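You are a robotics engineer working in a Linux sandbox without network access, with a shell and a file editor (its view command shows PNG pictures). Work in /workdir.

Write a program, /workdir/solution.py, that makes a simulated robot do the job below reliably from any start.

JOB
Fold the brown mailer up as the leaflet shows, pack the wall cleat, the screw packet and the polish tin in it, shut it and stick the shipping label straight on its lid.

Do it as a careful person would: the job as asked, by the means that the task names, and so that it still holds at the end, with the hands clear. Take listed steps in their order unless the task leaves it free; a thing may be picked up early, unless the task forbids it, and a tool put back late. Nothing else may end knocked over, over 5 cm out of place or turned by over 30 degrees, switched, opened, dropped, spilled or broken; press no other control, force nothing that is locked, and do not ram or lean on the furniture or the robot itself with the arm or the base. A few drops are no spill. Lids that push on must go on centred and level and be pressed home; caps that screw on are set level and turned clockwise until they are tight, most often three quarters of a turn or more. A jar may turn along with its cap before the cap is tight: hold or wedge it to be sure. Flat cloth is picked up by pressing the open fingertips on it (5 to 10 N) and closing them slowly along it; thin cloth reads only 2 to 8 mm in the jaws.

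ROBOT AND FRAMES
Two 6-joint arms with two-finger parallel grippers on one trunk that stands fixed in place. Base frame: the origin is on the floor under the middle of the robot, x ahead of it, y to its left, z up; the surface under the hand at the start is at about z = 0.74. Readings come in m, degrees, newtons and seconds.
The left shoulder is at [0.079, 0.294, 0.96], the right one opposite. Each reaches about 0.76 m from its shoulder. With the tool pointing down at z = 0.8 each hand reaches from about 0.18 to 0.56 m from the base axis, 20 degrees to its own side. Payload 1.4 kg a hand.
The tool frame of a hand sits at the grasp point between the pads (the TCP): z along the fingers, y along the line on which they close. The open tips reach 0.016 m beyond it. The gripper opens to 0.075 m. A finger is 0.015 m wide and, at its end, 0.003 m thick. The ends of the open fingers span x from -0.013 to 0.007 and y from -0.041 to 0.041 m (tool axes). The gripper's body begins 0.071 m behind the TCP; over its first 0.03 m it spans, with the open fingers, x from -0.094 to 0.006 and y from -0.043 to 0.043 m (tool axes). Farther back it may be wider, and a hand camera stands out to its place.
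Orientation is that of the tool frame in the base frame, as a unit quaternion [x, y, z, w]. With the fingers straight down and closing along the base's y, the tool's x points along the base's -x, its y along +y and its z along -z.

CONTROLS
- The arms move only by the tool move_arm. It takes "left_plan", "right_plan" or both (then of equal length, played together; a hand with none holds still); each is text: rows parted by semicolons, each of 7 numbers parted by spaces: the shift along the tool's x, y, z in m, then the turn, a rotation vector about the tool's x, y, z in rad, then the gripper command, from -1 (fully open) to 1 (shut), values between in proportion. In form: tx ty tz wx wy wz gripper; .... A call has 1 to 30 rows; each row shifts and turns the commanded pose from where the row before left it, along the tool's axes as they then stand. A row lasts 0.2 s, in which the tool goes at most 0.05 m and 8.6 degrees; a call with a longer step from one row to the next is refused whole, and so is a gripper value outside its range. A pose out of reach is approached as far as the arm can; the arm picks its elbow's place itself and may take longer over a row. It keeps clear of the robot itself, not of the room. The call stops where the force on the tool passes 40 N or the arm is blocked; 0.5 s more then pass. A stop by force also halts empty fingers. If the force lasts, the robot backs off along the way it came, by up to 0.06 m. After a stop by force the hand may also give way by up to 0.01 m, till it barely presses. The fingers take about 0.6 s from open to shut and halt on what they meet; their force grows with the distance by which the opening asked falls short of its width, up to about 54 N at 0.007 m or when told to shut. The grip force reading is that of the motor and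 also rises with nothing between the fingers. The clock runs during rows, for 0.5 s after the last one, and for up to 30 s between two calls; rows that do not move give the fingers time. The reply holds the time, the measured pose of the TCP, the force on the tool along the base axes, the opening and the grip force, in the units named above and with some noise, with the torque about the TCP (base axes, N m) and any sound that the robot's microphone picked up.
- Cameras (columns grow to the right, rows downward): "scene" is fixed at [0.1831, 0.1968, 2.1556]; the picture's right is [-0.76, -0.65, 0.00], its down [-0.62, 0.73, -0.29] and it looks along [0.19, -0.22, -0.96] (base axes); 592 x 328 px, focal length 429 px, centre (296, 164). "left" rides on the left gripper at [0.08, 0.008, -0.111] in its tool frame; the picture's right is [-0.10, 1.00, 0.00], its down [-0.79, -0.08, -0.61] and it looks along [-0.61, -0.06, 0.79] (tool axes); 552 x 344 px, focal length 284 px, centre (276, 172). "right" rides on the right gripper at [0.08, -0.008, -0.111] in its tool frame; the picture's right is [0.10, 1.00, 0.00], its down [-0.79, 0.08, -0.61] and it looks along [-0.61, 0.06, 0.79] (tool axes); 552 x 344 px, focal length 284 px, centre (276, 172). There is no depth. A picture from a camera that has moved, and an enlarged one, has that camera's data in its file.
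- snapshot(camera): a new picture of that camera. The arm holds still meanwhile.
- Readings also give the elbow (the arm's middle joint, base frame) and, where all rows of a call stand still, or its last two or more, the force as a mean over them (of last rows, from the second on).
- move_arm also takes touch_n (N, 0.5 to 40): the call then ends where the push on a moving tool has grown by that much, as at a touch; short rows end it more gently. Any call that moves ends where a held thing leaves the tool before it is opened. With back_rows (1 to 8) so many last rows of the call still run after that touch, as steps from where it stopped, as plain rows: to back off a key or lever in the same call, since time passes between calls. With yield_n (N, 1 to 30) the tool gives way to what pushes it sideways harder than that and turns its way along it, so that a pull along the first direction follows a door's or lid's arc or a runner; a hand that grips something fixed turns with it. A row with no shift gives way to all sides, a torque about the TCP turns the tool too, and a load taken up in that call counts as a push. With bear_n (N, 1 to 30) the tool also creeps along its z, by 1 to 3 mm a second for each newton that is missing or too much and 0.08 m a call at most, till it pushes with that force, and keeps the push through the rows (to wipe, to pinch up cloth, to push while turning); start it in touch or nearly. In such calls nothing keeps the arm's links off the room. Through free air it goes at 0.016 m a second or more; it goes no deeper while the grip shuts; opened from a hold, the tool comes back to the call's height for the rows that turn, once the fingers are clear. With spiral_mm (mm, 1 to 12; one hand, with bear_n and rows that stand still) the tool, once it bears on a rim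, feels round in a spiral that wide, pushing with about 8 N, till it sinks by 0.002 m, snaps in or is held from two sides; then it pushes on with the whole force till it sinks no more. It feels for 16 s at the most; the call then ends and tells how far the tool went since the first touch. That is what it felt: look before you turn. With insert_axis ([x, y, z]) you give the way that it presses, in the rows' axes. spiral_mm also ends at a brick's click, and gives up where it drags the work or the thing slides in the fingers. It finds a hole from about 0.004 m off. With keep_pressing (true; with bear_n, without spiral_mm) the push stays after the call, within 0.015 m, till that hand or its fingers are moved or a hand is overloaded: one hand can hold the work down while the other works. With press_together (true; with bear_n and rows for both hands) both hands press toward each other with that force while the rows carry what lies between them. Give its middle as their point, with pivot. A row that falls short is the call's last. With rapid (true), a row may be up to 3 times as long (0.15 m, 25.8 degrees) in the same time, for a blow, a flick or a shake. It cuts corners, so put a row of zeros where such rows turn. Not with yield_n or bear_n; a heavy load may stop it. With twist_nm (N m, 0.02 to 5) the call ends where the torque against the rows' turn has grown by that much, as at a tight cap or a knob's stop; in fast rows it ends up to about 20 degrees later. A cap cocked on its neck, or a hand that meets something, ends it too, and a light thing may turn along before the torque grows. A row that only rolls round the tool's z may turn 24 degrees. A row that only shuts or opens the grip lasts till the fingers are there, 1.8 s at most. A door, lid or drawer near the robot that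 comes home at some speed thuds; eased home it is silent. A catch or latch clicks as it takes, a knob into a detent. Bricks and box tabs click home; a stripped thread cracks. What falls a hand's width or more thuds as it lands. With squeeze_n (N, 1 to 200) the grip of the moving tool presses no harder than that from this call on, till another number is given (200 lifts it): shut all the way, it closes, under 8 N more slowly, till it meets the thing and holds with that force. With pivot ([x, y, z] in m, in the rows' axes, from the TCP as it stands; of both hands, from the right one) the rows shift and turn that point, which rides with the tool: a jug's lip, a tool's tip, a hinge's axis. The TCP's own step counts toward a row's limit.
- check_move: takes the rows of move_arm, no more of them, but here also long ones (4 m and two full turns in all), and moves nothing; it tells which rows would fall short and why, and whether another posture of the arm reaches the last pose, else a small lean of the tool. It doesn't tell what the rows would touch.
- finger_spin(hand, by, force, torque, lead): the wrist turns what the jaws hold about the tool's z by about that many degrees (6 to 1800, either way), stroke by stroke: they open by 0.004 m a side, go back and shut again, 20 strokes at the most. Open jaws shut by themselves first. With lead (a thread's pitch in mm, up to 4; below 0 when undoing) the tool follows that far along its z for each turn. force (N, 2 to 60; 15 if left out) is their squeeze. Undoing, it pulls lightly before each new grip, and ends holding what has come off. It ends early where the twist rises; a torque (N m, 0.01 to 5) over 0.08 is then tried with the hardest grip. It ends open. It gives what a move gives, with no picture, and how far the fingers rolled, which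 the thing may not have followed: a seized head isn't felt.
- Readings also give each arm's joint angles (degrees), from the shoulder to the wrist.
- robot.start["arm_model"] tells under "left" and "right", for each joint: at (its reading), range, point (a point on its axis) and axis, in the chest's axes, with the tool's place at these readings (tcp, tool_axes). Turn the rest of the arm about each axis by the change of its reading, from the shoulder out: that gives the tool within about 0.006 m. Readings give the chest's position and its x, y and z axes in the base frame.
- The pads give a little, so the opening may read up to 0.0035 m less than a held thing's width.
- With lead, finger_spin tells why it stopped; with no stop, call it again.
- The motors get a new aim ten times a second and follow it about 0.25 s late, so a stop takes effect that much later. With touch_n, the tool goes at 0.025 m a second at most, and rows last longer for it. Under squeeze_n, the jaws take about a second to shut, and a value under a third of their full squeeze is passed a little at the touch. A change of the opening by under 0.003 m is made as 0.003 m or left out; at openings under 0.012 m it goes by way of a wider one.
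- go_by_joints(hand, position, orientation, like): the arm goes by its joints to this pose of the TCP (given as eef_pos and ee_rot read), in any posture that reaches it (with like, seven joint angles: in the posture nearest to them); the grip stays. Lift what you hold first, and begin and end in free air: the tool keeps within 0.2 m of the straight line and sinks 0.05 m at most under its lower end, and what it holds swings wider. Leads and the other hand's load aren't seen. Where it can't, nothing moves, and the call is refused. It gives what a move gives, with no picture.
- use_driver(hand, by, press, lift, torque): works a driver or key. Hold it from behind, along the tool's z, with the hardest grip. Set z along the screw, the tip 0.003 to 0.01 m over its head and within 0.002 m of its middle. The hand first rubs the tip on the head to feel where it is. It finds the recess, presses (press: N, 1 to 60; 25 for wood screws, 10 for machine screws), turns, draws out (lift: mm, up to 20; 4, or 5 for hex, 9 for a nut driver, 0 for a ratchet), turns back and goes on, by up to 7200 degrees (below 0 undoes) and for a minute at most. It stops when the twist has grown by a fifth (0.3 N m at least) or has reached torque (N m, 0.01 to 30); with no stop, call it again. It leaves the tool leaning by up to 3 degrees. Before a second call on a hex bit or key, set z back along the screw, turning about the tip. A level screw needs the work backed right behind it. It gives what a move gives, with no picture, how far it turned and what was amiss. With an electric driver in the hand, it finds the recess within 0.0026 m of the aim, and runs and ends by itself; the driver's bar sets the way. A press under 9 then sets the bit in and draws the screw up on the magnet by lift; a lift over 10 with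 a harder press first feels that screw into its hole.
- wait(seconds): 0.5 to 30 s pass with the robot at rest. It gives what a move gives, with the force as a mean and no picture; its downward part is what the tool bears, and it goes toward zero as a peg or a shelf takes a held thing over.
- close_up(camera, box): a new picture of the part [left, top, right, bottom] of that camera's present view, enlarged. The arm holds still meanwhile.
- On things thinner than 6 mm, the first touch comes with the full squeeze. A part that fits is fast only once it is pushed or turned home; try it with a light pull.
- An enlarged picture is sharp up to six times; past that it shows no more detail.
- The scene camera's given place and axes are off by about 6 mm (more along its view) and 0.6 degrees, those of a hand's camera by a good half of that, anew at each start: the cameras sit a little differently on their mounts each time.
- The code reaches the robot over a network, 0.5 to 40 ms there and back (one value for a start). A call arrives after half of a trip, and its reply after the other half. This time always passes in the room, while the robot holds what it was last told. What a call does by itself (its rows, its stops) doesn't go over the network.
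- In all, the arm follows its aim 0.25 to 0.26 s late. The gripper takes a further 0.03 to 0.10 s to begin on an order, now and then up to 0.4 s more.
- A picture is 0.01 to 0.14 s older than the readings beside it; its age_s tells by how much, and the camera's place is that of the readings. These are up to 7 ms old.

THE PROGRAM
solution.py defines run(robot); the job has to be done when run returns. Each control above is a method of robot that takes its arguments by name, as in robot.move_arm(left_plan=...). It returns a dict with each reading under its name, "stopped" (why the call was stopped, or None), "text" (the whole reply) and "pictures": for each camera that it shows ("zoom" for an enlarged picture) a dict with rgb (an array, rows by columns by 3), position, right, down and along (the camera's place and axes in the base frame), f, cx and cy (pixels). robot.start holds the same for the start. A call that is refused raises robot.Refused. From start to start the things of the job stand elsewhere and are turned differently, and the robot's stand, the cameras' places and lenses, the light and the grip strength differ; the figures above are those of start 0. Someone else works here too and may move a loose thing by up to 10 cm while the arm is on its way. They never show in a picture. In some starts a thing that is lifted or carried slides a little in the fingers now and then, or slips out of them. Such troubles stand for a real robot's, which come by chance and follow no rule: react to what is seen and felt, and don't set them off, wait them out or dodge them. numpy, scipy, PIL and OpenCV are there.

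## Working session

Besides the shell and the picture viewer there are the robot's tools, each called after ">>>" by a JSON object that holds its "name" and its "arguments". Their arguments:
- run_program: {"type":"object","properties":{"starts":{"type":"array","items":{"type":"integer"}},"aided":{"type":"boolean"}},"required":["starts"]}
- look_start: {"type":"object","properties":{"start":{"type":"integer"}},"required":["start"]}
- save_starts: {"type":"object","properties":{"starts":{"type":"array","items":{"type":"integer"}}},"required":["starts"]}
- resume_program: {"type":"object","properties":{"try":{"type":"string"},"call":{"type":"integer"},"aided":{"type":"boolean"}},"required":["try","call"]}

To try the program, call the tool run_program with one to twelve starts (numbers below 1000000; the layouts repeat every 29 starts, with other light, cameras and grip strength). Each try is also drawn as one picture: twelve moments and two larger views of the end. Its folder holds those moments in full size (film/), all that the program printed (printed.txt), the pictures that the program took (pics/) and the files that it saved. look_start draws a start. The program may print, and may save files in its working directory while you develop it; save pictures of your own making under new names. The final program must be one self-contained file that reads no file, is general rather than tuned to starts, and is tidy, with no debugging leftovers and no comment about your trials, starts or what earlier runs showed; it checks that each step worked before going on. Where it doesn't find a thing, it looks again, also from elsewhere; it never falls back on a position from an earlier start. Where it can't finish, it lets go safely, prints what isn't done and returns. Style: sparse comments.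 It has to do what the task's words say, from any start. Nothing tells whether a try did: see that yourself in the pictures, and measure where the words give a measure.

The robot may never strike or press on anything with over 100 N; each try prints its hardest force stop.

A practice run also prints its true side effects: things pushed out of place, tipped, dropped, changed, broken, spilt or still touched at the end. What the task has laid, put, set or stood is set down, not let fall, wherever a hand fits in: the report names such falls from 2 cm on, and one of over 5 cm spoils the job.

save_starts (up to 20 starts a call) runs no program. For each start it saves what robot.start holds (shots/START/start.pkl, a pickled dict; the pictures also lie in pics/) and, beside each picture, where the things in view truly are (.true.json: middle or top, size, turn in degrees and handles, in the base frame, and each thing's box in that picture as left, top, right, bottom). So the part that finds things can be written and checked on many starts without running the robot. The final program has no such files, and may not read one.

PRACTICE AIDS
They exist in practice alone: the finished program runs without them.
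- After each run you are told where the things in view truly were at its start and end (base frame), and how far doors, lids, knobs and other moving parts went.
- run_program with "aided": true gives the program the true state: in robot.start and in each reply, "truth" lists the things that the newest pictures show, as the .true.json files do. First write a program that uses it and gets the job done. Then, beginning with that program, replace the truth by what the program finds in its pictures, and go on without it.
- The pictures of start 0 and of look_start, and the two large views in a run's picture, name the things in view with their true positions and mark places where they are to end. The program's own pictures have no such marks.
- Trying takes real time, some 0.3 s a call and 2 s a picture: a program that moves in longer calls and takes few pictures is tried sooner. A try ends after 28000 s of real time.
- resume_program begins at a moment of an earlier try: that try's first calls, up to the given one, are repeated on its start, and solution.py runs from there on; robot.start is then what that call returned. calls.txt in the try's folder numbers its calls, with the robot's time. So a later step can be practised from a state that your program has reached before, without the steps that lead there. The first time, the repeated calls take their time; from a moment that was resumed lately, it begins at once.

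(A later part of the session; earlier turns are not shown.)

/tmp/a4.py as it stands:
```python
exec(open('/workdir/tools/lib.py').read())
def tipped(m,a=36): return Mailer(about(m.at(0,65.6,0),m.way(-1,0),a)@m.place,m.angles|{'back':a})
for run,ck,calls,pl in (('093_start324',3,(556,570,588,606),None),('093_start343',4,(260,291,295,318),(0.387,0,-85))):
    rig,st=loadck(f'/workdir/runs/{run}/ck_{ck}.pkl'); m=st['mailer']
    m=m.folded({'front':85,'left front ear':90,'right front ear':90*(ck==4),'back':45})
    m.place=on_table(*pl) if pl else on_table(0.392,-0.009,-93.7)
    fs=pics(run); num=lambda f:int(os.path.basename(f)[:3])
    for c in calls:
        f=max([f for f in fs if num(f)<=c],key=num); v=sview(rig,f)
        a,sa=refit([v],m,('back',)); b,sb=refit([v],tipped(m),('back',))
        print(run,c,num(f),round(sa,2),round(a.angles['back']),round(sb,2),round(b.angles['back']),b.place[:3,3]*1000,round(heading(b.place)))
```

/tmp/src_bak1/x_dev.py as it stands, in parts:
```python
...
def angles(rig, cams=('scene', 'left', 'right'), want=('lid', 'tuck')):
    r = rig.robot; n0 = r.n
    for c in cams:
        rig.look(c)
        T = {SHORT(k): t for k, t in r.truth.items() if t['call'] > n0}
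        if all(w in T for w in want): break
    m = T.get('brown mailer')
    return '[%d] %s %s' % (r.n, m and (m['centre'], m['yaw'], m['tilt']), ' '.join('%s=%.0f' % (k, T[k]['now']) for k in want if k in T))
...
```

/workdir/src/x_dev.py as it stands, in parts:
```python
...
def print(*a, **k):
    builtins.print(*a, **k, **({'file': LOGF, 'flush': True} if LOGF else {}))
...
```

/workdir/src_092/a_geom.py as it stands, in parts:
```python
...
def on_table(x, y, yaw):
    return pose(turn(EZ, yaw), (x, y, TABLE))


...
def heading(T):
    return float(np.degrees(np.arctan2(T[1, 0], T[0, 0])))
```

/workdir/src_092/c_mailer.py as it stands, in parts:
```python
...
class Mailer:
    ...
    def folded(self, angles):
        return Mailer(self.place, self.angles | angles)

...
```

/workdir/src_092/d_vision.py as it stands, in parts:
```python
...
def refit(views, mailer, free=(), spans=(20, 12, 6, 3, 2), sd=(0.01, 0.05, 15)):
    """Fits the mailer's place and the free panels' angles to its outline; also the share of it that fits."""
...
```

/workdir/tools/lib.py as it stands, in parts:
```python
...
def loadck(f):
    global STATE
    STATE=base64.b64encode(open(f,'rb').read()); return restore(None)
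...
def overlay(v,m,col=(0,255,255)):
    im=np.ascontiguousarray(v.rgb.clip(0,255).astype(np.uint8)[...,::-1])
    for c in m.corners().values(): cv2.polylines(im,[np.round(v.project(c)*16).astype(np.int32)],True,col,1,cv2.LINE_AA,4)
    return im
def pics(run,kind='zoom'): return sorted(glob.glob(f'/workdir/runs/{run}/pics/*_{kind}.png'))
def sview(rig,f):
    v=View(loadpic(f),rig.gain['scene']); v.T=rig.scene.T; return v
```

```bash
cd /workdir; cat >> /tmp/a4.py <<'E'
print()
for run,ck,pl in (('093_start324',3,None),('093_start343',4,(0.387,0,-85))):
    rig,st=loadck(f'/workdir/runs/{run}/ck_{ck}.pkl'); m=st['mailer']
    m=m.folded({'front':85,'left front ear':90,'right front ear':90*(ck==4),'back':45})
    m.place=on_table(*pl) if pl else on_table(0.392,-0.009,-93.7)
    fs=[f for f in pics(run) if num(f)>(540 if ck==3 else 250)][:9]
    for f in fs:
        v=sview(rig,f)
        a,sa=refit([v],m,('back',)); b,sb=refit([v],tipped(m),('back',))
        print(run,num(f),round(sa,2),round(a.angles['back']),round(sb,2),round(b.angles['back']),b.place[:3,3]*1000,round(heading(b.place)))
    ims=[overlay(sview(rig,f),tipped(m)) for f in fs[3:6]]
    cv2.imwrite(f'/tmp/t{ck}.png',np.hstack(ims))
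cv2.imwrite('/tmp/m.png',np.vstack([cv2.imread('/tmp/t3.png'),cv2.imread('/tmp/t4.png')]))
E
python3 /tmp/a4.py | sed -n '10,$p'
```

```text
093_start324 543 0.58 46 0.17 28 [376.4   1.2 799.4] -91
093_start324 557 0.58 47 0.16 31 [392.9  -1.7 787.4] -91
093_start324 574 0.57 46 0.17 32 [392.6  -1.7 787.6] -91
093_start324 590 0.58 43 0.2 37 [400.6  -6.6 781.5] -90
093_start324 600 0.72 43 0.2 37 [400.8  -6.3 781.4] -90
093_start324 615 0.72 42 0.15 43 [391.7  -8.7 787.9] -91
093_start324 632 0.25 51 0.48 31 [379.   -2.4 797.4] -99
093_start324 634 0.26 52 0.47 31 [379.3  -1.4 797.2] -99
093_start324 650 0.23 43 0.07 20 [385.5 -14.  792.1] -94
093_start343 258 0.58 43 0.15 44 [383.6  -1.4 790.2] -88
093_start343 269 0.81 43 0.13 45 [381.2  -2.9 792. ] -88
093_start343 285 0.83 42 0.14 58 [377.4  -7.9 795.1] -88
093_start343 300 0.77 40 0.32 74 [398.    1.9 779.5] -88
093_start343 308 0.47 47 0.15 47 [396.1   0.3 781.1] -85
093_start343 310 0.47 54 0.15 45 [397.4   0.5 780.1] -85
093_start343 331 0.38 59 0.65 36 [393.7   2.8 782.7] -88
093_start343 333 0.39 59 0.65 36 [393.6   2.8 782.7] -88
093_start343 334 0.01 39 0.16 37 [393.8   5.1 782.4] -89
```

View /tmp/m.png

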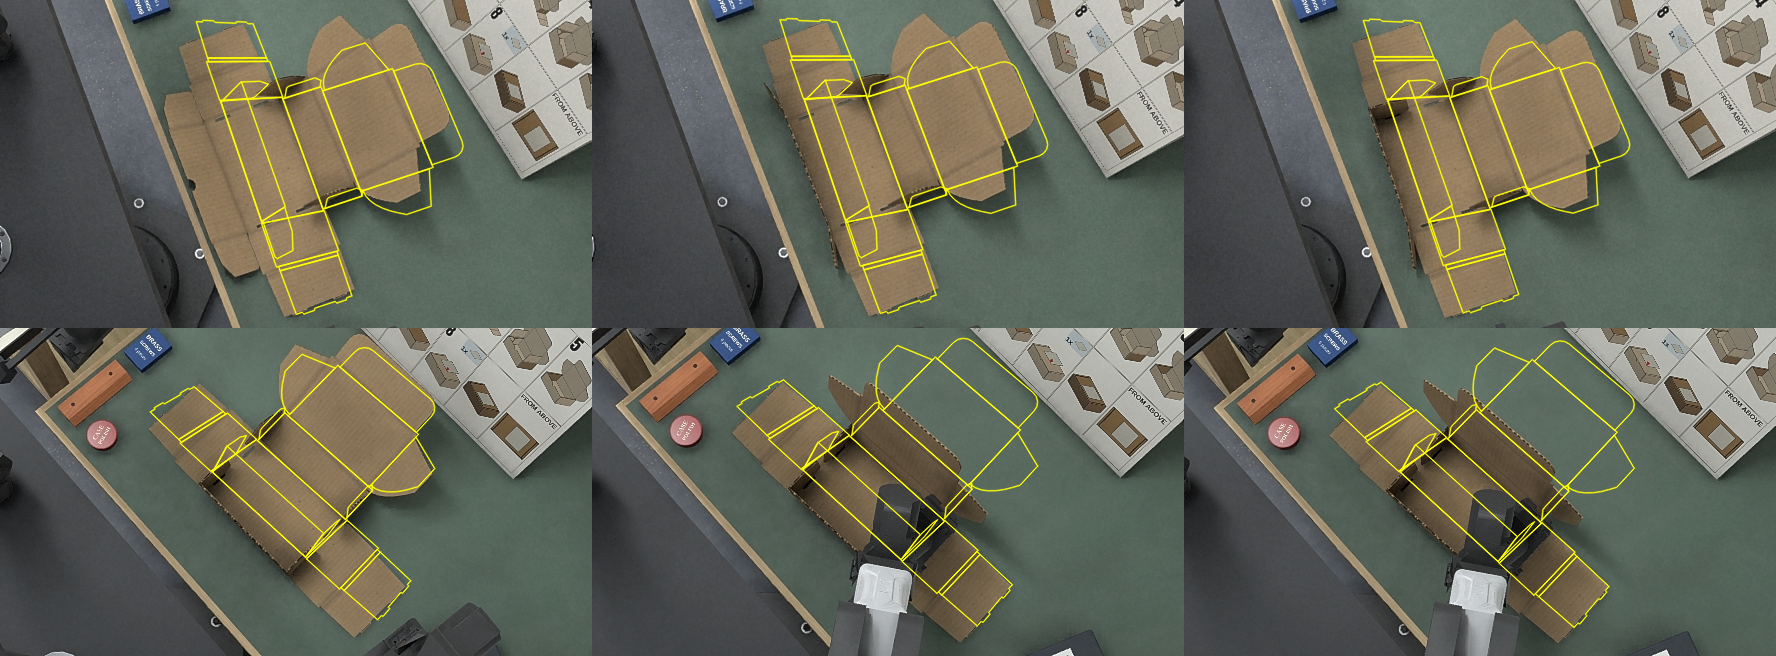

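```bash
cd /workdir && wc -l src/*.py && cat src/e_rig.py
```

```text
   116 src/a_geom.py
   113 src/b_arm.py
   134 src/c_mailer.py
   212 src/d_vision.py
    59 src/d_wares.py
   107 src/d_xlabel.py
   246 src/e_rig.py
   118 src/f_calib.py
   170 src/f_plan.py
   397 src/g_fold.py
   264 src/h_pack.py
   106 src/i_shut.py
   171 src/j_label.py
   250 src/k_job.py
     2 src/x1.py
     2 src/x2.py
    17 src/x3.py
    14 src/x4.py
    50 src/x5.py
    32 src/x_base.py
   103 src/x_dev.py
  2683 total

# ---------------------------------------------------------------- moving

DOWN = axes(-EZ, -EX)


def leaning(yaw, lean):
    """Hand axes with the fingers leaning toward a heading, closing level and across it."""
    return turn(EZ, yaw) @ turn(EY, -lean) @ DOWN


def grip_for(width):
    return float(np.clip(1 - 2 * width / JAW, -1, 1))


class Rig:
    """The robot in calibrated coordinates."""

    def __init__(self, robot):
        self.robot, self.reply = robot, robot.start
        self.arm = {hand: Arm(hand, robot.start) for hand in HANDS}
        self.aim = {hand: self.read(hand) for hand in HANDS}
        self.grip = dict.fromkeys(HANDS, -1.0)
        self.bench, self.laden, self.clicks, self.halted = None, False, 0, set()
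        pictures = robot.start['pictures']
        self.gain = {camera: balance(picture['rgb']) for camera, picture in pictures.items()}
        self.scene = View(pictures['scene'])
        for hand in HANDS:
            self.arm[hand].camera = inv(self.read(hand)) @ View(pictures[hand]).given

    def call(self, control, **arguments):
        reply = getattr(self.robot, control)(**arguments)
        self.clicks += reply['text'].count('click')
        return reply

    def read(self, hand):
        return pose(Rotation.from_quat(self.reply[hand + '_ee_rot']).as_matrix(), self.reply[hand + '_eef_pos'])

    def where(self, hand):
        return self.arm[hand].to_true(self.read(hand))

    def goal(self, hand):
        return self.arm[hand].to_true(self.aim[hand])

    def force(self, hand):
        return np.array(self.reply.get(hand + '_mean force', self.reply[hand + '_contact_force']))

    def width(self, hand):
        return self.reply[hand + '_grip_width']

    def ease(self, hand, T, mailer=None, jaw=JAW, spare=0):
        """The least of a hand's room to the things about it (mm; they may come nearer by spare) and to its joints' ends."""
        arm = self.arm[hand]
        centres, radii = arm.spheres(T, jaw)
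        radii = radii - (np.linalg.norm(centres - T[:3, 3], axis=1) < 0.025 + jaw / 2) * 8 * MM
        trunk = np.maximum(centres[:, 0] - 0.162, centres[:, 2] - 0.862)
        rooms = [(trunk - radii).min(), (centres[:, 2] - radii - TABLE)[2 * len(FINGER):].min()]
        rooms += [thing.clearance(centres, radii) + spare * MM for thing in (mailer, self.bench) if thing]
        return min(min(rooms) / MM, 3 * arm.room(T))

    def move(self, paths, step=0.04, swing=7.5, rest=0, **options):
        """Plays lists of poses, or of (pose, jaw width), one list for each hand."""
        tracks = {hand: [] for hand in paths}
        last = {hand: self.goal(hand) for hand in paths}
        for k in range(max(map(len, paths.values()))):
            legs, count = {}, 1
            for hand, path in paths.items():
                target = path[min(k, len(path) - 1)]
                if isinstance(target, tuple):
                    target, self.grip[hand] = target[0], grip_for(target[1])
                d = gap(last[hand], target)
                count = max(count, int(np.ceil(max(norm(d[:3]) / step, np.degrees(norm(d[3:])) / swing) - 1e-3)))
                legs[hand] = target
            for hand, target in legs.items():
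                arm = self.arm[hand]
                tracks[hand] += [(arm.to_read(arm.eased(blend(last[hand], target, (i + 1) / count))), self.grip[hand])
                                 for i in range(count)]
                last[hand] = target
        for track in tracks.values():
            track += track[-1:] * rest
        self.play(tracks, **options)

    def play(self, tracks, **options):
        while any(tracks.values()):
            plans, aim = {}, dict(self.aim)
            for hand, track in tracks.items():
                rows = []
                for target, grip in track[:30]:
                    d = gap(aim[hand], target)
                    d *= min(1, 0.0495 / (norm(d[:3]) + 1e-9), 0.149 / (norm(d[3:]) + 1e-9))
                    rows.append(' '.join(f'{v:.6f}' for v in (*d, grip)))
                    aim[hand] = aim[hand] @ nudge(d)
                plans[hand + '_plan'] = ';'.join(rows)
            try:
                self.reply = self.call('move_arm', **plans, **options)
            except self.robot.Refused as refusal:
                raise Trouble(f'a move was refused: {refusal}') from None
            self.aim, done, stopped, text = aim, 30, self.reply['stopped'], self.reply['text']
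            if stopped or 'out of reach' in text:
                self.aim |= {hand: self.read(hand) for hand in tracks}
                self.halted |= set(tracks)
                slipped = re.search(r'row (\d+).*left the tool', stopped or '')
                short = re.search(r'out of reach.*?row (\d+).*short by ([\d.]+) m and ([\d.]+)', text)
                if slipped and not self.laden:
                    done = int(slipped[1])
                elif short and not stopped and float(short[2]) < 0.013 and float(short[3]) < 8:
                    done = int(short[1])
                else:
                    raise Trouble(stopped or 'a pose was out of reach')
            for track in tracks.values():
                del track[:done]

    def anchor(self):
        """After a stop the commanded pose is known only roughly; a move by the joints sets it anew."""
        for hand in sorted(self.halted):
            T = self.aim[hand]
            try:
                self.reply = self.call('go_by_joints', hand=hand, like=list(self.reply[hand + '_joint angles']),
                                       position=T[:3, 3].tolist(), orientation=Rotation.from_matrix(T[:3, :3]).as_quat().tolist())
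            except self.robot.Refused:
                continue
            self.halted.remove(hand)

    def go(self, hand, *path, **options):
        self.move({hand: list(path)}, **options)

    def pause(self, seconds):
        self.reply = self.call('wait', seconds=seconds)

    def look(self, camera, box=None):
        if box is None:
            picture = self.call('snapshot', camera=camera)['pictures'][camera]
        else:
            picture = self.call('close_up', camera=camera, box=[int(v) for v in box])['pictures']['zoom']
        if self.gain[camera] is None:
            self.gain[camera] = balance(picture['rgb'])
        view = View(picture, self.gain[camera])
        if camera == 'scene':
            view.T = self.scene.T
        else:
            arm = self.arm[camera]
            view.read = view.given @ inv(arm.camera)
            view.hand = arm.to_true(view.read)
            view.T = view.hand @ arm.camera @ arm.mount
        return view

    def zoom(self, points, margin=0.02):
        """An enlarged picture of the scene camera that holds these points."""
        pixels = self.scene.project(points)
        pad = margin * self.scene.f / norm(np.mean(points, 0) - self.scene.T[:3, 3])
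        size = self.scene.size
        half = size / 2 * np.clip(((np.ptp(pixels, axis=0) + 2 * pad) / size).max(), 1 / 6, 1)
        middle = np.clip((pixels.min(0) + pixels.max(0)) / 2, half, size - half)
        return self.look('scene', np.r_[middle - half, middle + half])


def parked(hand):
    return tool(turn(EZ, SIDE[hand] * 5) @ DOWN, (0.27, SIDE[hand] * 0.32, 0.96))


def apart(rig, left, right):
    """The room between the two arms at these poses (mm)."""
    (a, r), (b, s) = rig.arm['left'].spheres(left, 0), rig.arm['right'].spheres(right, 0.01)
    return (np.linalg.norm(a[:, None] - b, axis=2) - r[:, None] - s).min() / MM


def settle(rig, hand, T, jaw, tolerance=2 * MM, extra=(0, 0, 0)):
    """Brings the fingertips to T; returns the shift that makes up for the joints' sag."""
    extra = vec(*extra)
    for _ in range(3):
        rig.go(hand, (shifted(T, extra), jaw), step=0.015, rest=1)
        short = apply(T, TIP) - apply(rig.where(hand), TIP)
        if norm(short) < tolerance:
            break
        extra += 0.8 * short
    return extra


def bear_down(rig, poses, extra, force):
    """Sets hands down at poses on a surface and lowers their shifts until each one bears on it."""
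    rig.move({hand: [shifted(T, extra[hand])] for hand, T in poses.items()}, step=0.006)
    for _ in range(5):
        rig.move({hand: [shifted(rig.arm[hand].pushing(T, -EZ * force, CORNER), extra[hand])] for hand, T in poses.items()},
                 step=0.005, rest=2)
        light = [hand for hand in poses if rig.force(hand)[2] < force + 1.5]
        if not light:
            break
        for hand in light:
            extra[hand] = extra[hand] - EZ * 1.5 * MM


def travel(rig, hand, target, mailer=None, jaw=None):
    """Goes to a pose by the roomiest of a few ways, turning as the joints would."""
    arm, start = rig.arm[hand], rig.goal(hand)
    a, b, shift = arm.inverse(start)[0], arm.inverse(target)[0], target[:3, 3] - start[:3, 3]
    shares = np.linspace(0, 1, 3 + int(max(norm(shift) / 0.03, np.degrees(np.abs(b - a)).max() / 6.5)))[1:]
    line = [pose(arm.forward(a + t * (b - a))[:3, :3], start[:3, 3] + t * shift) for t in shares[:-1]]
    other, best = {OTHER[hand]: rig.goal(OTHER[hand])}, (-np.inf, None)
    for z, (x, y) in itertools.product((0, 0.05), ((0, 0), (0, 0.05), (-0.05, 0.1), (-0.08, 0), (0.05, 0))):
        way = [shifted(T, np.sin(np.pi * t) * vec(x, arm.side * y, z)) for T, t in zip(line, shares)]
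        least = min(min(rig.ease(hand, T, mailer), apart(rig, **other, **{hand: T})) for T in way)
        if least > best[0] + 3:
            best = (least, way)
        if least > 30:
            break
    dbg_travel(hand, best[0])
    rig.go(hand, *[T if jaw is None else (T, jaw) for T in best[1] + [target]], rest=1)


def free_hands(rig, mailer):
    """Opens the fingers a little, backs them out of whatever they were at and brings the hands home."""
    rig.laden = False
    for hand in HANDS:
        for way in (-rig.where(hand)[:3, 2] * 0.06, EZ * 0.06, EZ * 0.1):
            T = rig.where(hand)
            if norm(T[:3, 3] - parked(hand)[:3, 3]) < 0.02:
                break
            try:
                rig.go(hand, (T, min(rig.width(hand) + 0.014, JAW)), rest=2, squeeze_n=200)
                T = shifted(T, way)
                rig.go(hand, T, shifted(T, EZ * max(TABLE + 0.13 - T[2, 3], 0)), step=0.012)
                travel(rig, hand, parked(hand), mailer, JAW)
            except Trouble:
                continue


def observe(rig, mailer, *free):
    """Looks where the mailer lies now and how the named panels stand."""
    def fit(guess):
        view = rig.zoom(np.vstack([rim_points(guess), rim_points(guess.folded(dict.fromkeys(free[:1], 0)))]))
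        seen, share = refit([view], guess, free)
        for name in free:
            angle = fold_angle(view, seen, name, range(-100, 51, 5) if name == 'lid' else range(-30, 131, 5))
            if abs(angle - seen.angles[name]) > 20:
                other = refit([view], seen.folded({name: angle}), free)
                seen, share = other if other[1] > share - 0.04 else (seen, share)
        return seen, share

    seen, share = fit(mailer)
    if share < 0.45:
        guess, _ = find_mailer(rig.look('scene'), mailer, range(-87, 88, 3))
        seen, share = max((seen, share), fit(guess), key=lambda found: found[1])
    dbg_seen(rig, seen, share, free)
    if share < 0.17:
        raise Trouble('the mailer does not look as it should')
    return seen
```

```bash
cd /workdir && cat src/h_pack.py
```

```text
# ---------------------------------------------------------------- sliding, carrying and packing

SURE = 0.75  # how well a shape must fit for an item to count as found
BERTHS = {'wall cleat': (0, 36, 90, 21), 'screw packet': (-44, -14, 90, 0), 'polish tin': (38, -25, 0, 0)}
# where fingertips may bear on the flat blank (mm); on small panels far apart they turn it best
HOLDS = both_sides([(130, -100), (140, 0), (210, 0), (130, 100), (122, 205), (45, 294), (50, -100)])
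PRESSES = {15: 0, 3: 0.4, 27: 0.6}  # leans of the fingers and how unwelcome each is


def following(rig, hand, points, mailer=None, presses=PRESSES):
    """The longest run of poses, all leaning alike, that sets a hand's shut fingertips on these points; and its merit."""
    points = list(itertools.takewhile(lambda point: point[0] > rig.bench.front + 0.015, points))
    best = ([], -2)
    for yaw, (lean, cost) in itertools.product((-20, -50, 10, -80), presses.items()):
        poses = [tool(leaning(SIDE[hand] * yaw, lean), point, CORNER) for point in points]
        rooms = list(itertools.takewhile(lambda room: room > 7, (rig.ease(hand, T, mailer, 0) for T in poses)))
        merit = min(rooms + [36]) / 12 - cost if rooms else -2
        if len(rooms) / 2 + merit > len(best[0]) / 2 + best[1]:
            best = (poses[:len(rooms)], merit)
    return best


def shove(rig, paths, mailer=None):
    """Bears on what is under the fingertips at the start of their paths and draws it along."""
    strokes = {}
    for hand, path in paths.items():
        travel(rig, hand, shifted(path[0], EZ * 0.04), mailer, 0)
        extra = settle(rig, hand, shifted(path[0], EZ * 0.008), 0)
        leads = [unit(B[:3, 3] - A[:3, 3] - EZ * 0.2 * MM) * 9 * MM for A, B in zip(path, path[1:])]
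        strokes[hand] = [shifted(path[0], extra)] * 5 + [shifted(T, extra * EZ + lead) for T, lead in zip(path[1:], leads)]
    rig.move({hand: stroke[:1] for hand, stroke in strokes.items()}, step=0.006, rest=1)
    dbg_note('shove', len(paths['left']), *[((apply(rig.where(h), TIP) - apply(p[0], TIP)) * 1000, rig.force(h), round(np.degrees(np.arccos(-p[0][2, 2])))) for h, p in paths.items()])
    rig.halted |= set(paths)
    rig.move(strokes, step=0.01, rest=1, bear_n=3)
    dbg_note('  end', *[((apply(rig.where(h), TIP) - apply(p[-1], TIP)) * 1000, rig.force(h)) for h, p in paths.items()], [l for l in rig.reply['text'].split('\n') if not l.startswith(('left_', 'right_', 'time', 'chest'))][:2])
    rig.move({hand: [shifted(rig.where(hand), EZ * 0.06)] for hand in paths}, step=0.015)
    for hand in paths:
        travel(rig, hand, parked(hand), mailer, JAW)


def steer_blank(rig, route):
    """Slides the flat blank with a fingertip of each hand along as much of a route as they can follow."""
    runs = {hand: [(hold, *following(rig, hand, [apply(T, vec(*hold, 3) * MM) for T in route])) for hold in HOLDS]
            for hand in HANDS}
    best = (-np.inf, None)
    for (a, left, merit), (b, right, other) in itertools.product(*runs.values()):
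        span = norm(np.subtract(a, b))
        score = min(merit, other) + min(span, 380) / 50
        if span > 200 and score + min(len(left), len(right)) / 2 > best[0]:
            stages = list(itertools.takewhile(lambda poses: apart(rig, *poses) > 30, zip(left, right)))
            if len(stages) > 1 and score + len(stages) / 2 > best[0]:
                best = (score + len(stages) / 2, stages)
                dbg_spots = (a, b)
    if best[1] is None:
        raise Trouble('the hands do not reach the blank to slide it')
    dbg_note('steer', dbg_spots, len(best[1]), len(route), route[len(best[1]) - 1][:2, 3] * 1000, heading(route[len(best[1]) - 1]))
    shove(rig, dict(zip(HANDS, zip(*best[1]))))


def draw_blank(rig, mailer, place):
    """Slides the blank by both ears of its raised back wall."""
    sides = [Side(rig, mailer, hand) for hand in HANDS]
    for side in sides:
        far = norm((side.at(100, 60, 0) - rig.arm[side.hand].base)[:2])
        pinch_ear(side, mailer.angles['back'], (22, 38), np.interp(far, (0.41, 0.51), (0, 32)))
    slide(rig, mailer, place, *HANDS)
    for side in sides:
        let_go(side)
    rig.move({hand: [parked(hand)] for hand in HANDS})


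def between(start, end):
    count = 3 + int(norm(gap(start, end) * (1, 1, 0, 0, 0, 0.1)) / 0.015)
    return [blend(start, end, t) for t in np.linspace(0, 1, count)]


def push_box(rig, mailer, place):
    """Clamps the shut box between the fingertips of both hands and slides it to a place."""
    def clamp(*stages, **options):
        def on(side, u, z, force=0):
            T = side.tip(side.facing(18, 28 if side.hand == 'right' else 8), u, 0, z)
            return rig.arm[side.hand].pushing(T, side.mailer.way(-side.s * force, 0)), 0

        rig.move({hand: [on(Side(rig, Mailer(at), hand), *stage) for at, *stage in stages] for hand in HANDS}, **options)
        dbg_note('clamp', *[(tipat(rig, Mailer(stages[-1][0]), h), rig.force(h)) for h in HANDS])

    start = mailer.place
    clamp((start, 150, 110), (start, 125, 38), rest=1)
    clamp((start, 108, 38), (start, 108, 38, 7), step=0.006, rest=2)
    clamp(*[(at, 108, 38, 7) for at in between(start, place)], step=0.01, swing=3, rest=2)
    clamp((place, 125, 38), (place, 150, 110), step=0.015)
    rig.move({hand: [(parked(hand), JAW)] for hand in HANDS})


def move_box(rig, mailer, place):
    side = Side(rig, mailer, 'right')
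    grip_wall(side)
    slide(rig, mailer, place, 'right')
    let_go(side, 0.04, 0.085)
    side.go(parked('right'))


def locate_items(rig, names, mailer):
    """Finds items from above or with the left hand's camera, which moves on while one stays hidden."""
    bench, missing = rig.bench, list(names)
    for aside in (vec(0, 0, 0), vec(-0.01, -0.14, 0.01), vec(0.07, 0.04, 0), vec(-0.06, 0.02, 0)):
        travel(rig, 'left', shifted(parked('left'), aside), mailer, JAW)
        views = [rig.look('left'), rig.look('scene')]
        for name in list(missing):
            place, fit = max((find_item(view, name, bench) for view in views), key=lambda found: found[1])
            dbg_item(rig, name, place, fit)
            if fit > SURE:
                if norm(place[:3, 3] - bench.sightings.get(name, 0)) > 0.006:  # else a closer look may know better
                    bench.items[name], bench.sightings[name] = place, place[:3, 3]
                missing.remove(name)
        if not missing:
            return
    raise Trouble(f'the {missing[0]} is not to be seen')


def look_closely(rig, name, T, mailer):
    """Looks at an item from above a pose of the left hand, and tells whether it showed."""
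    place = rig.bench.items[name]
    views = [shifted(T, EZ * 0.07 + T[:3, 0] * back) for back in (0.025, 0, -0.025)]
    travel(rig, 'left', max(views, key=lambda view: min(rig.arm['left'].room(view), 2)), mailer, JAW)
    seen, fit = find_item(rig.look('left'), name, rig.bench)
    dbg_item(rig, name, seen, fit)
    if fit > SURE:
        rig.bench.items[name] = seen
        if norm(seen[:3, 3] - place[:3, 3]) > 0.015:
            raise Trouble(f'the {name} is no longer where it was')
    return fit > SURE


def lower_round(rig, name, T, jaw):
    """Brings the open fingers down round an item, stepping aside where one lands on it; returns their shift from T."""
    extra = settle(rig, 'left', shifted(T, EZ * 0.022), jaw, 3 * MM)
    for _ in range(3):
        for height in (12, 7, 3):
            rig.go('left', shifted(T, extra + EZ * height * MM), step=0.006, rest=2)
            dbg_note('  lower', height, (apply(rig.where('left'), TIP) - apply(T, TIP)) * 1000, rig.force('left'), np.cross(T[:3, 1], EZ) @ rig.reply['left_ft_torque'])
            if rig.force('left')[2] > 12:
                break
        else:
            return extra
        blocked = np.sign(np.cross(T[:3, 1], EZ) @ rig.reply['left_ft_torque'])
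        rig.go('left', shifted(T, extra + EZ * 0.022), step=0.01)
        extra = extra + T[:3, 1] * blocked * 6 * MM
        rig.go('left', shifted(T, extra + EZ * 0.022), rest=1)
    raise Trouble(f'the fingers do not get down round the {name}')


def pick(rig, name, T, mailer):
    """Grips an item with the left hand, whose pose T is set right by a last look and returned."""
    width, before = ITEMS[name][0] * MM, rig.bench.items[name]
    if not look_closely(rig, name, T, mailer):
        raise Trouble(f'the {name} does not show from close by')
    place, ground = rig.bench.items[name], Ground(others(rig.bench, name) + lying(mailer))
    twist = 0 if name == 'polish tin' else wrap(heading(place) - heading(before), 180)
    T = tool(turn(EZ, twist) @ T[:3, :3], place[:3, 3] + EZ * MM)
    jaw = min(width + next((play for play in (0.03, 0.025) if grasp_room(rig, name, T, mailer, ground, play) > 20), 0.02), JAW)
    extra = lower_round(rig, name, T, jaw)
    for roll in (0, 4, -4):  # a finger that is off the table slides up the cleat's bevel
        bear_down(rig, {'left': about(apply(T, TIP), T[:3, 0], roll) @ T}, {'left': extra}, 3.5)
        dbg_note('low', (apply(rig.where('left'), TIP) - apply(T, TIP)) * 1000, rig.force('left'))
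        if apply(rig.where('left'), TIP)[2] > TABLE + 0.006:
            raise Trouble(f'the fingers do not get down round the {name}')
        rig.go('left', (rig.goal('left'), 0), rest=6, squeeze_n=30)
        dbg_note('held', rig.width('left') * 1000)
        if not is_held(rig, name):
            break
        if rig.width('left') > width - 3 * MM:
            rig.laden = True
            return T
        rig.go('left', (rig.goal('left'), jaw), rest=3)
    raise Trouble(f'the {name} is not firmly in the fingers')


def is_held(rig, name):
    return rig.grip['left'] == 1 and -8 < rig.width('left') / MM - ITEMS[name][0] < 3


def set_down(rig, name, T, mailer):
    travel(rig, 'left', shifted(T, EZ * 0.035), mailer)
    extra = settle(rig, 'left', shifted(T, EZ * 0.012), 0, 3 * MM)
    rig.go('left', shifted(T, extra + EZ * 2 * MM), step=0.005, rest=1)
    dbg_note('set', (apply(rig.where('left'), TIP) - apply(T, TIP)) * 1000, rig.force('left'))
    rig.laden = False
    rig.go('left', (rig.goal('left'), ITEMS[name][0] * MM + 0.016), rest=3, squeeze_n=200)
    rig.go('left', shifted(T, extra + EZ * 0.06), step=0.015)


def carry(rig, name, grasp, mailer, goal=None):
    """Takes an item to a place on the table or, with no place given, into the box; failing that, back."""
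    T = pick(rig, name, grasp[0], mailer)
    try:
        rig.go('left', shifted(T, EZ * 0.01), shifted(T, EZ * 0.035), step=0.012)
        if goal is None:
            put_in(rig, mailer, name, grasp[1])
        else:
            set_down(rig, name, tool(leaning(heading(goal) - 90, grasp[1]), goal[:3, 3] + EZ * MM), mailer)
    except Trouble:
        if is_held(rig, name):
            rig.go('left', shifted(rig.where('left'), EZ * (0.03 if goal is not None else 0.09)), step=0.015)
            set_down(rig, name, T, mailer)
        raise


def rearrange(rig, mailer, name, grasp, goal):
    """Carries an item to a place or, with no grasp, drags it by some shifts."""
    dbg_note('stage', name, goal[:2, 3] * 1000 if grasp else goal[-1] * 1000)
    if grasp:
        return carry(rig, name, grasp, mailer, goal)
    spots = [vec(0, share * ITEMS[name][1] * MM, THICK) for share in (0, -0.3, 0.3, -0.38, 0.38)]

    def plan(shifts):
        return [following(rig, 'left', apply(rig.bench.items[name], spot) + shifts, mailer, PRESSES | {39: 1.4}) for spot in spots]

    for T in [T for path, _ in plan([np.zeros(3)]) for T in path][:1]:
        look_closely(rig, name, T, mailer)
    runs = plan([np.zeros(3), *goal])
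    path = runs[int(np.argmax([len(path) + merit - 100 * norm(spot[:2]) if len(path) > 1 else -np.inf
                               for (path, merit), spot in zip(runs, spots)]))][0]
    if len(path) < 2:
        raise Trouble(f'the left hand does not reach the {name}')
    shove(rig, {'left': path}, mailer)


def put_in(rig, mailer, name, lean):
    x, y, yaw, tilt = BERTHS[name]
    level = mailer.place[:3, :3] @ leaning(90 - yaw, lean)
    R = turn(mailer.way(1, 0), tilt) @ level
    width = ITEMS[name][0]

    def raised(z):
        return tool(R, mailer.at(x, y - z * np.tan(np.radians(tilt)), 3 + z + width / 2 * sind(tilt)))

    gate, rim = tool(level, mailer.at(-250, -20, 120)), shifted(raised(105), mailer.way(-70, -10) * MM)
    travel(rig, 'left', gate, mailer)
    rig.go('left', rim, raised(95), step=0.03, rest=1)
    extra = settle(rig, 'left', raised(28), 0)
    rig.go('left', shifted(raised(2), extra), step=0.007, rest=1)
    dbg_note('down', tipat(rig, mailer, 'left'), rig.force('left'), extra * 1000, rig.width('left') * 1000)
    rig.laden = False
    rig.go('left', (shifted(raised(2), extra), (width + 6 + tilt / 4) * MM), rest=3, squeeze_n=200)
    rig.go('left', shifted(raised(25), extra), step=0.01)
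    rig.go('left', raised(95), rim, gate, step=0.03)
    travel(rig, 'left', parked('left'), mailer, JAW)


def share_in_box(view, mailer, name):
    """How much of an item's face the camera sees on the box's floor."""
    step = 2 * MM
    floor = apply(mailer.place, grid((-0.095, -0.062), (0.095, 0.062), step, THICK))
    area = cv2.contourArea(np.float32(item_outline(name)[:, :2]))
    return view.sample(np.float32(item_mask(view, name)), view.project(floor), 0).sum() * step ** 2 / area


def is_packed(rig, mailer, name):
    share = share_in_box(rig.zoom(rim_points(mailer)[RIM_PANEL == 0], 0.04), mailer, name)
    dbg_note('in box', name, round(share, 2))
    return share > 0.3
```

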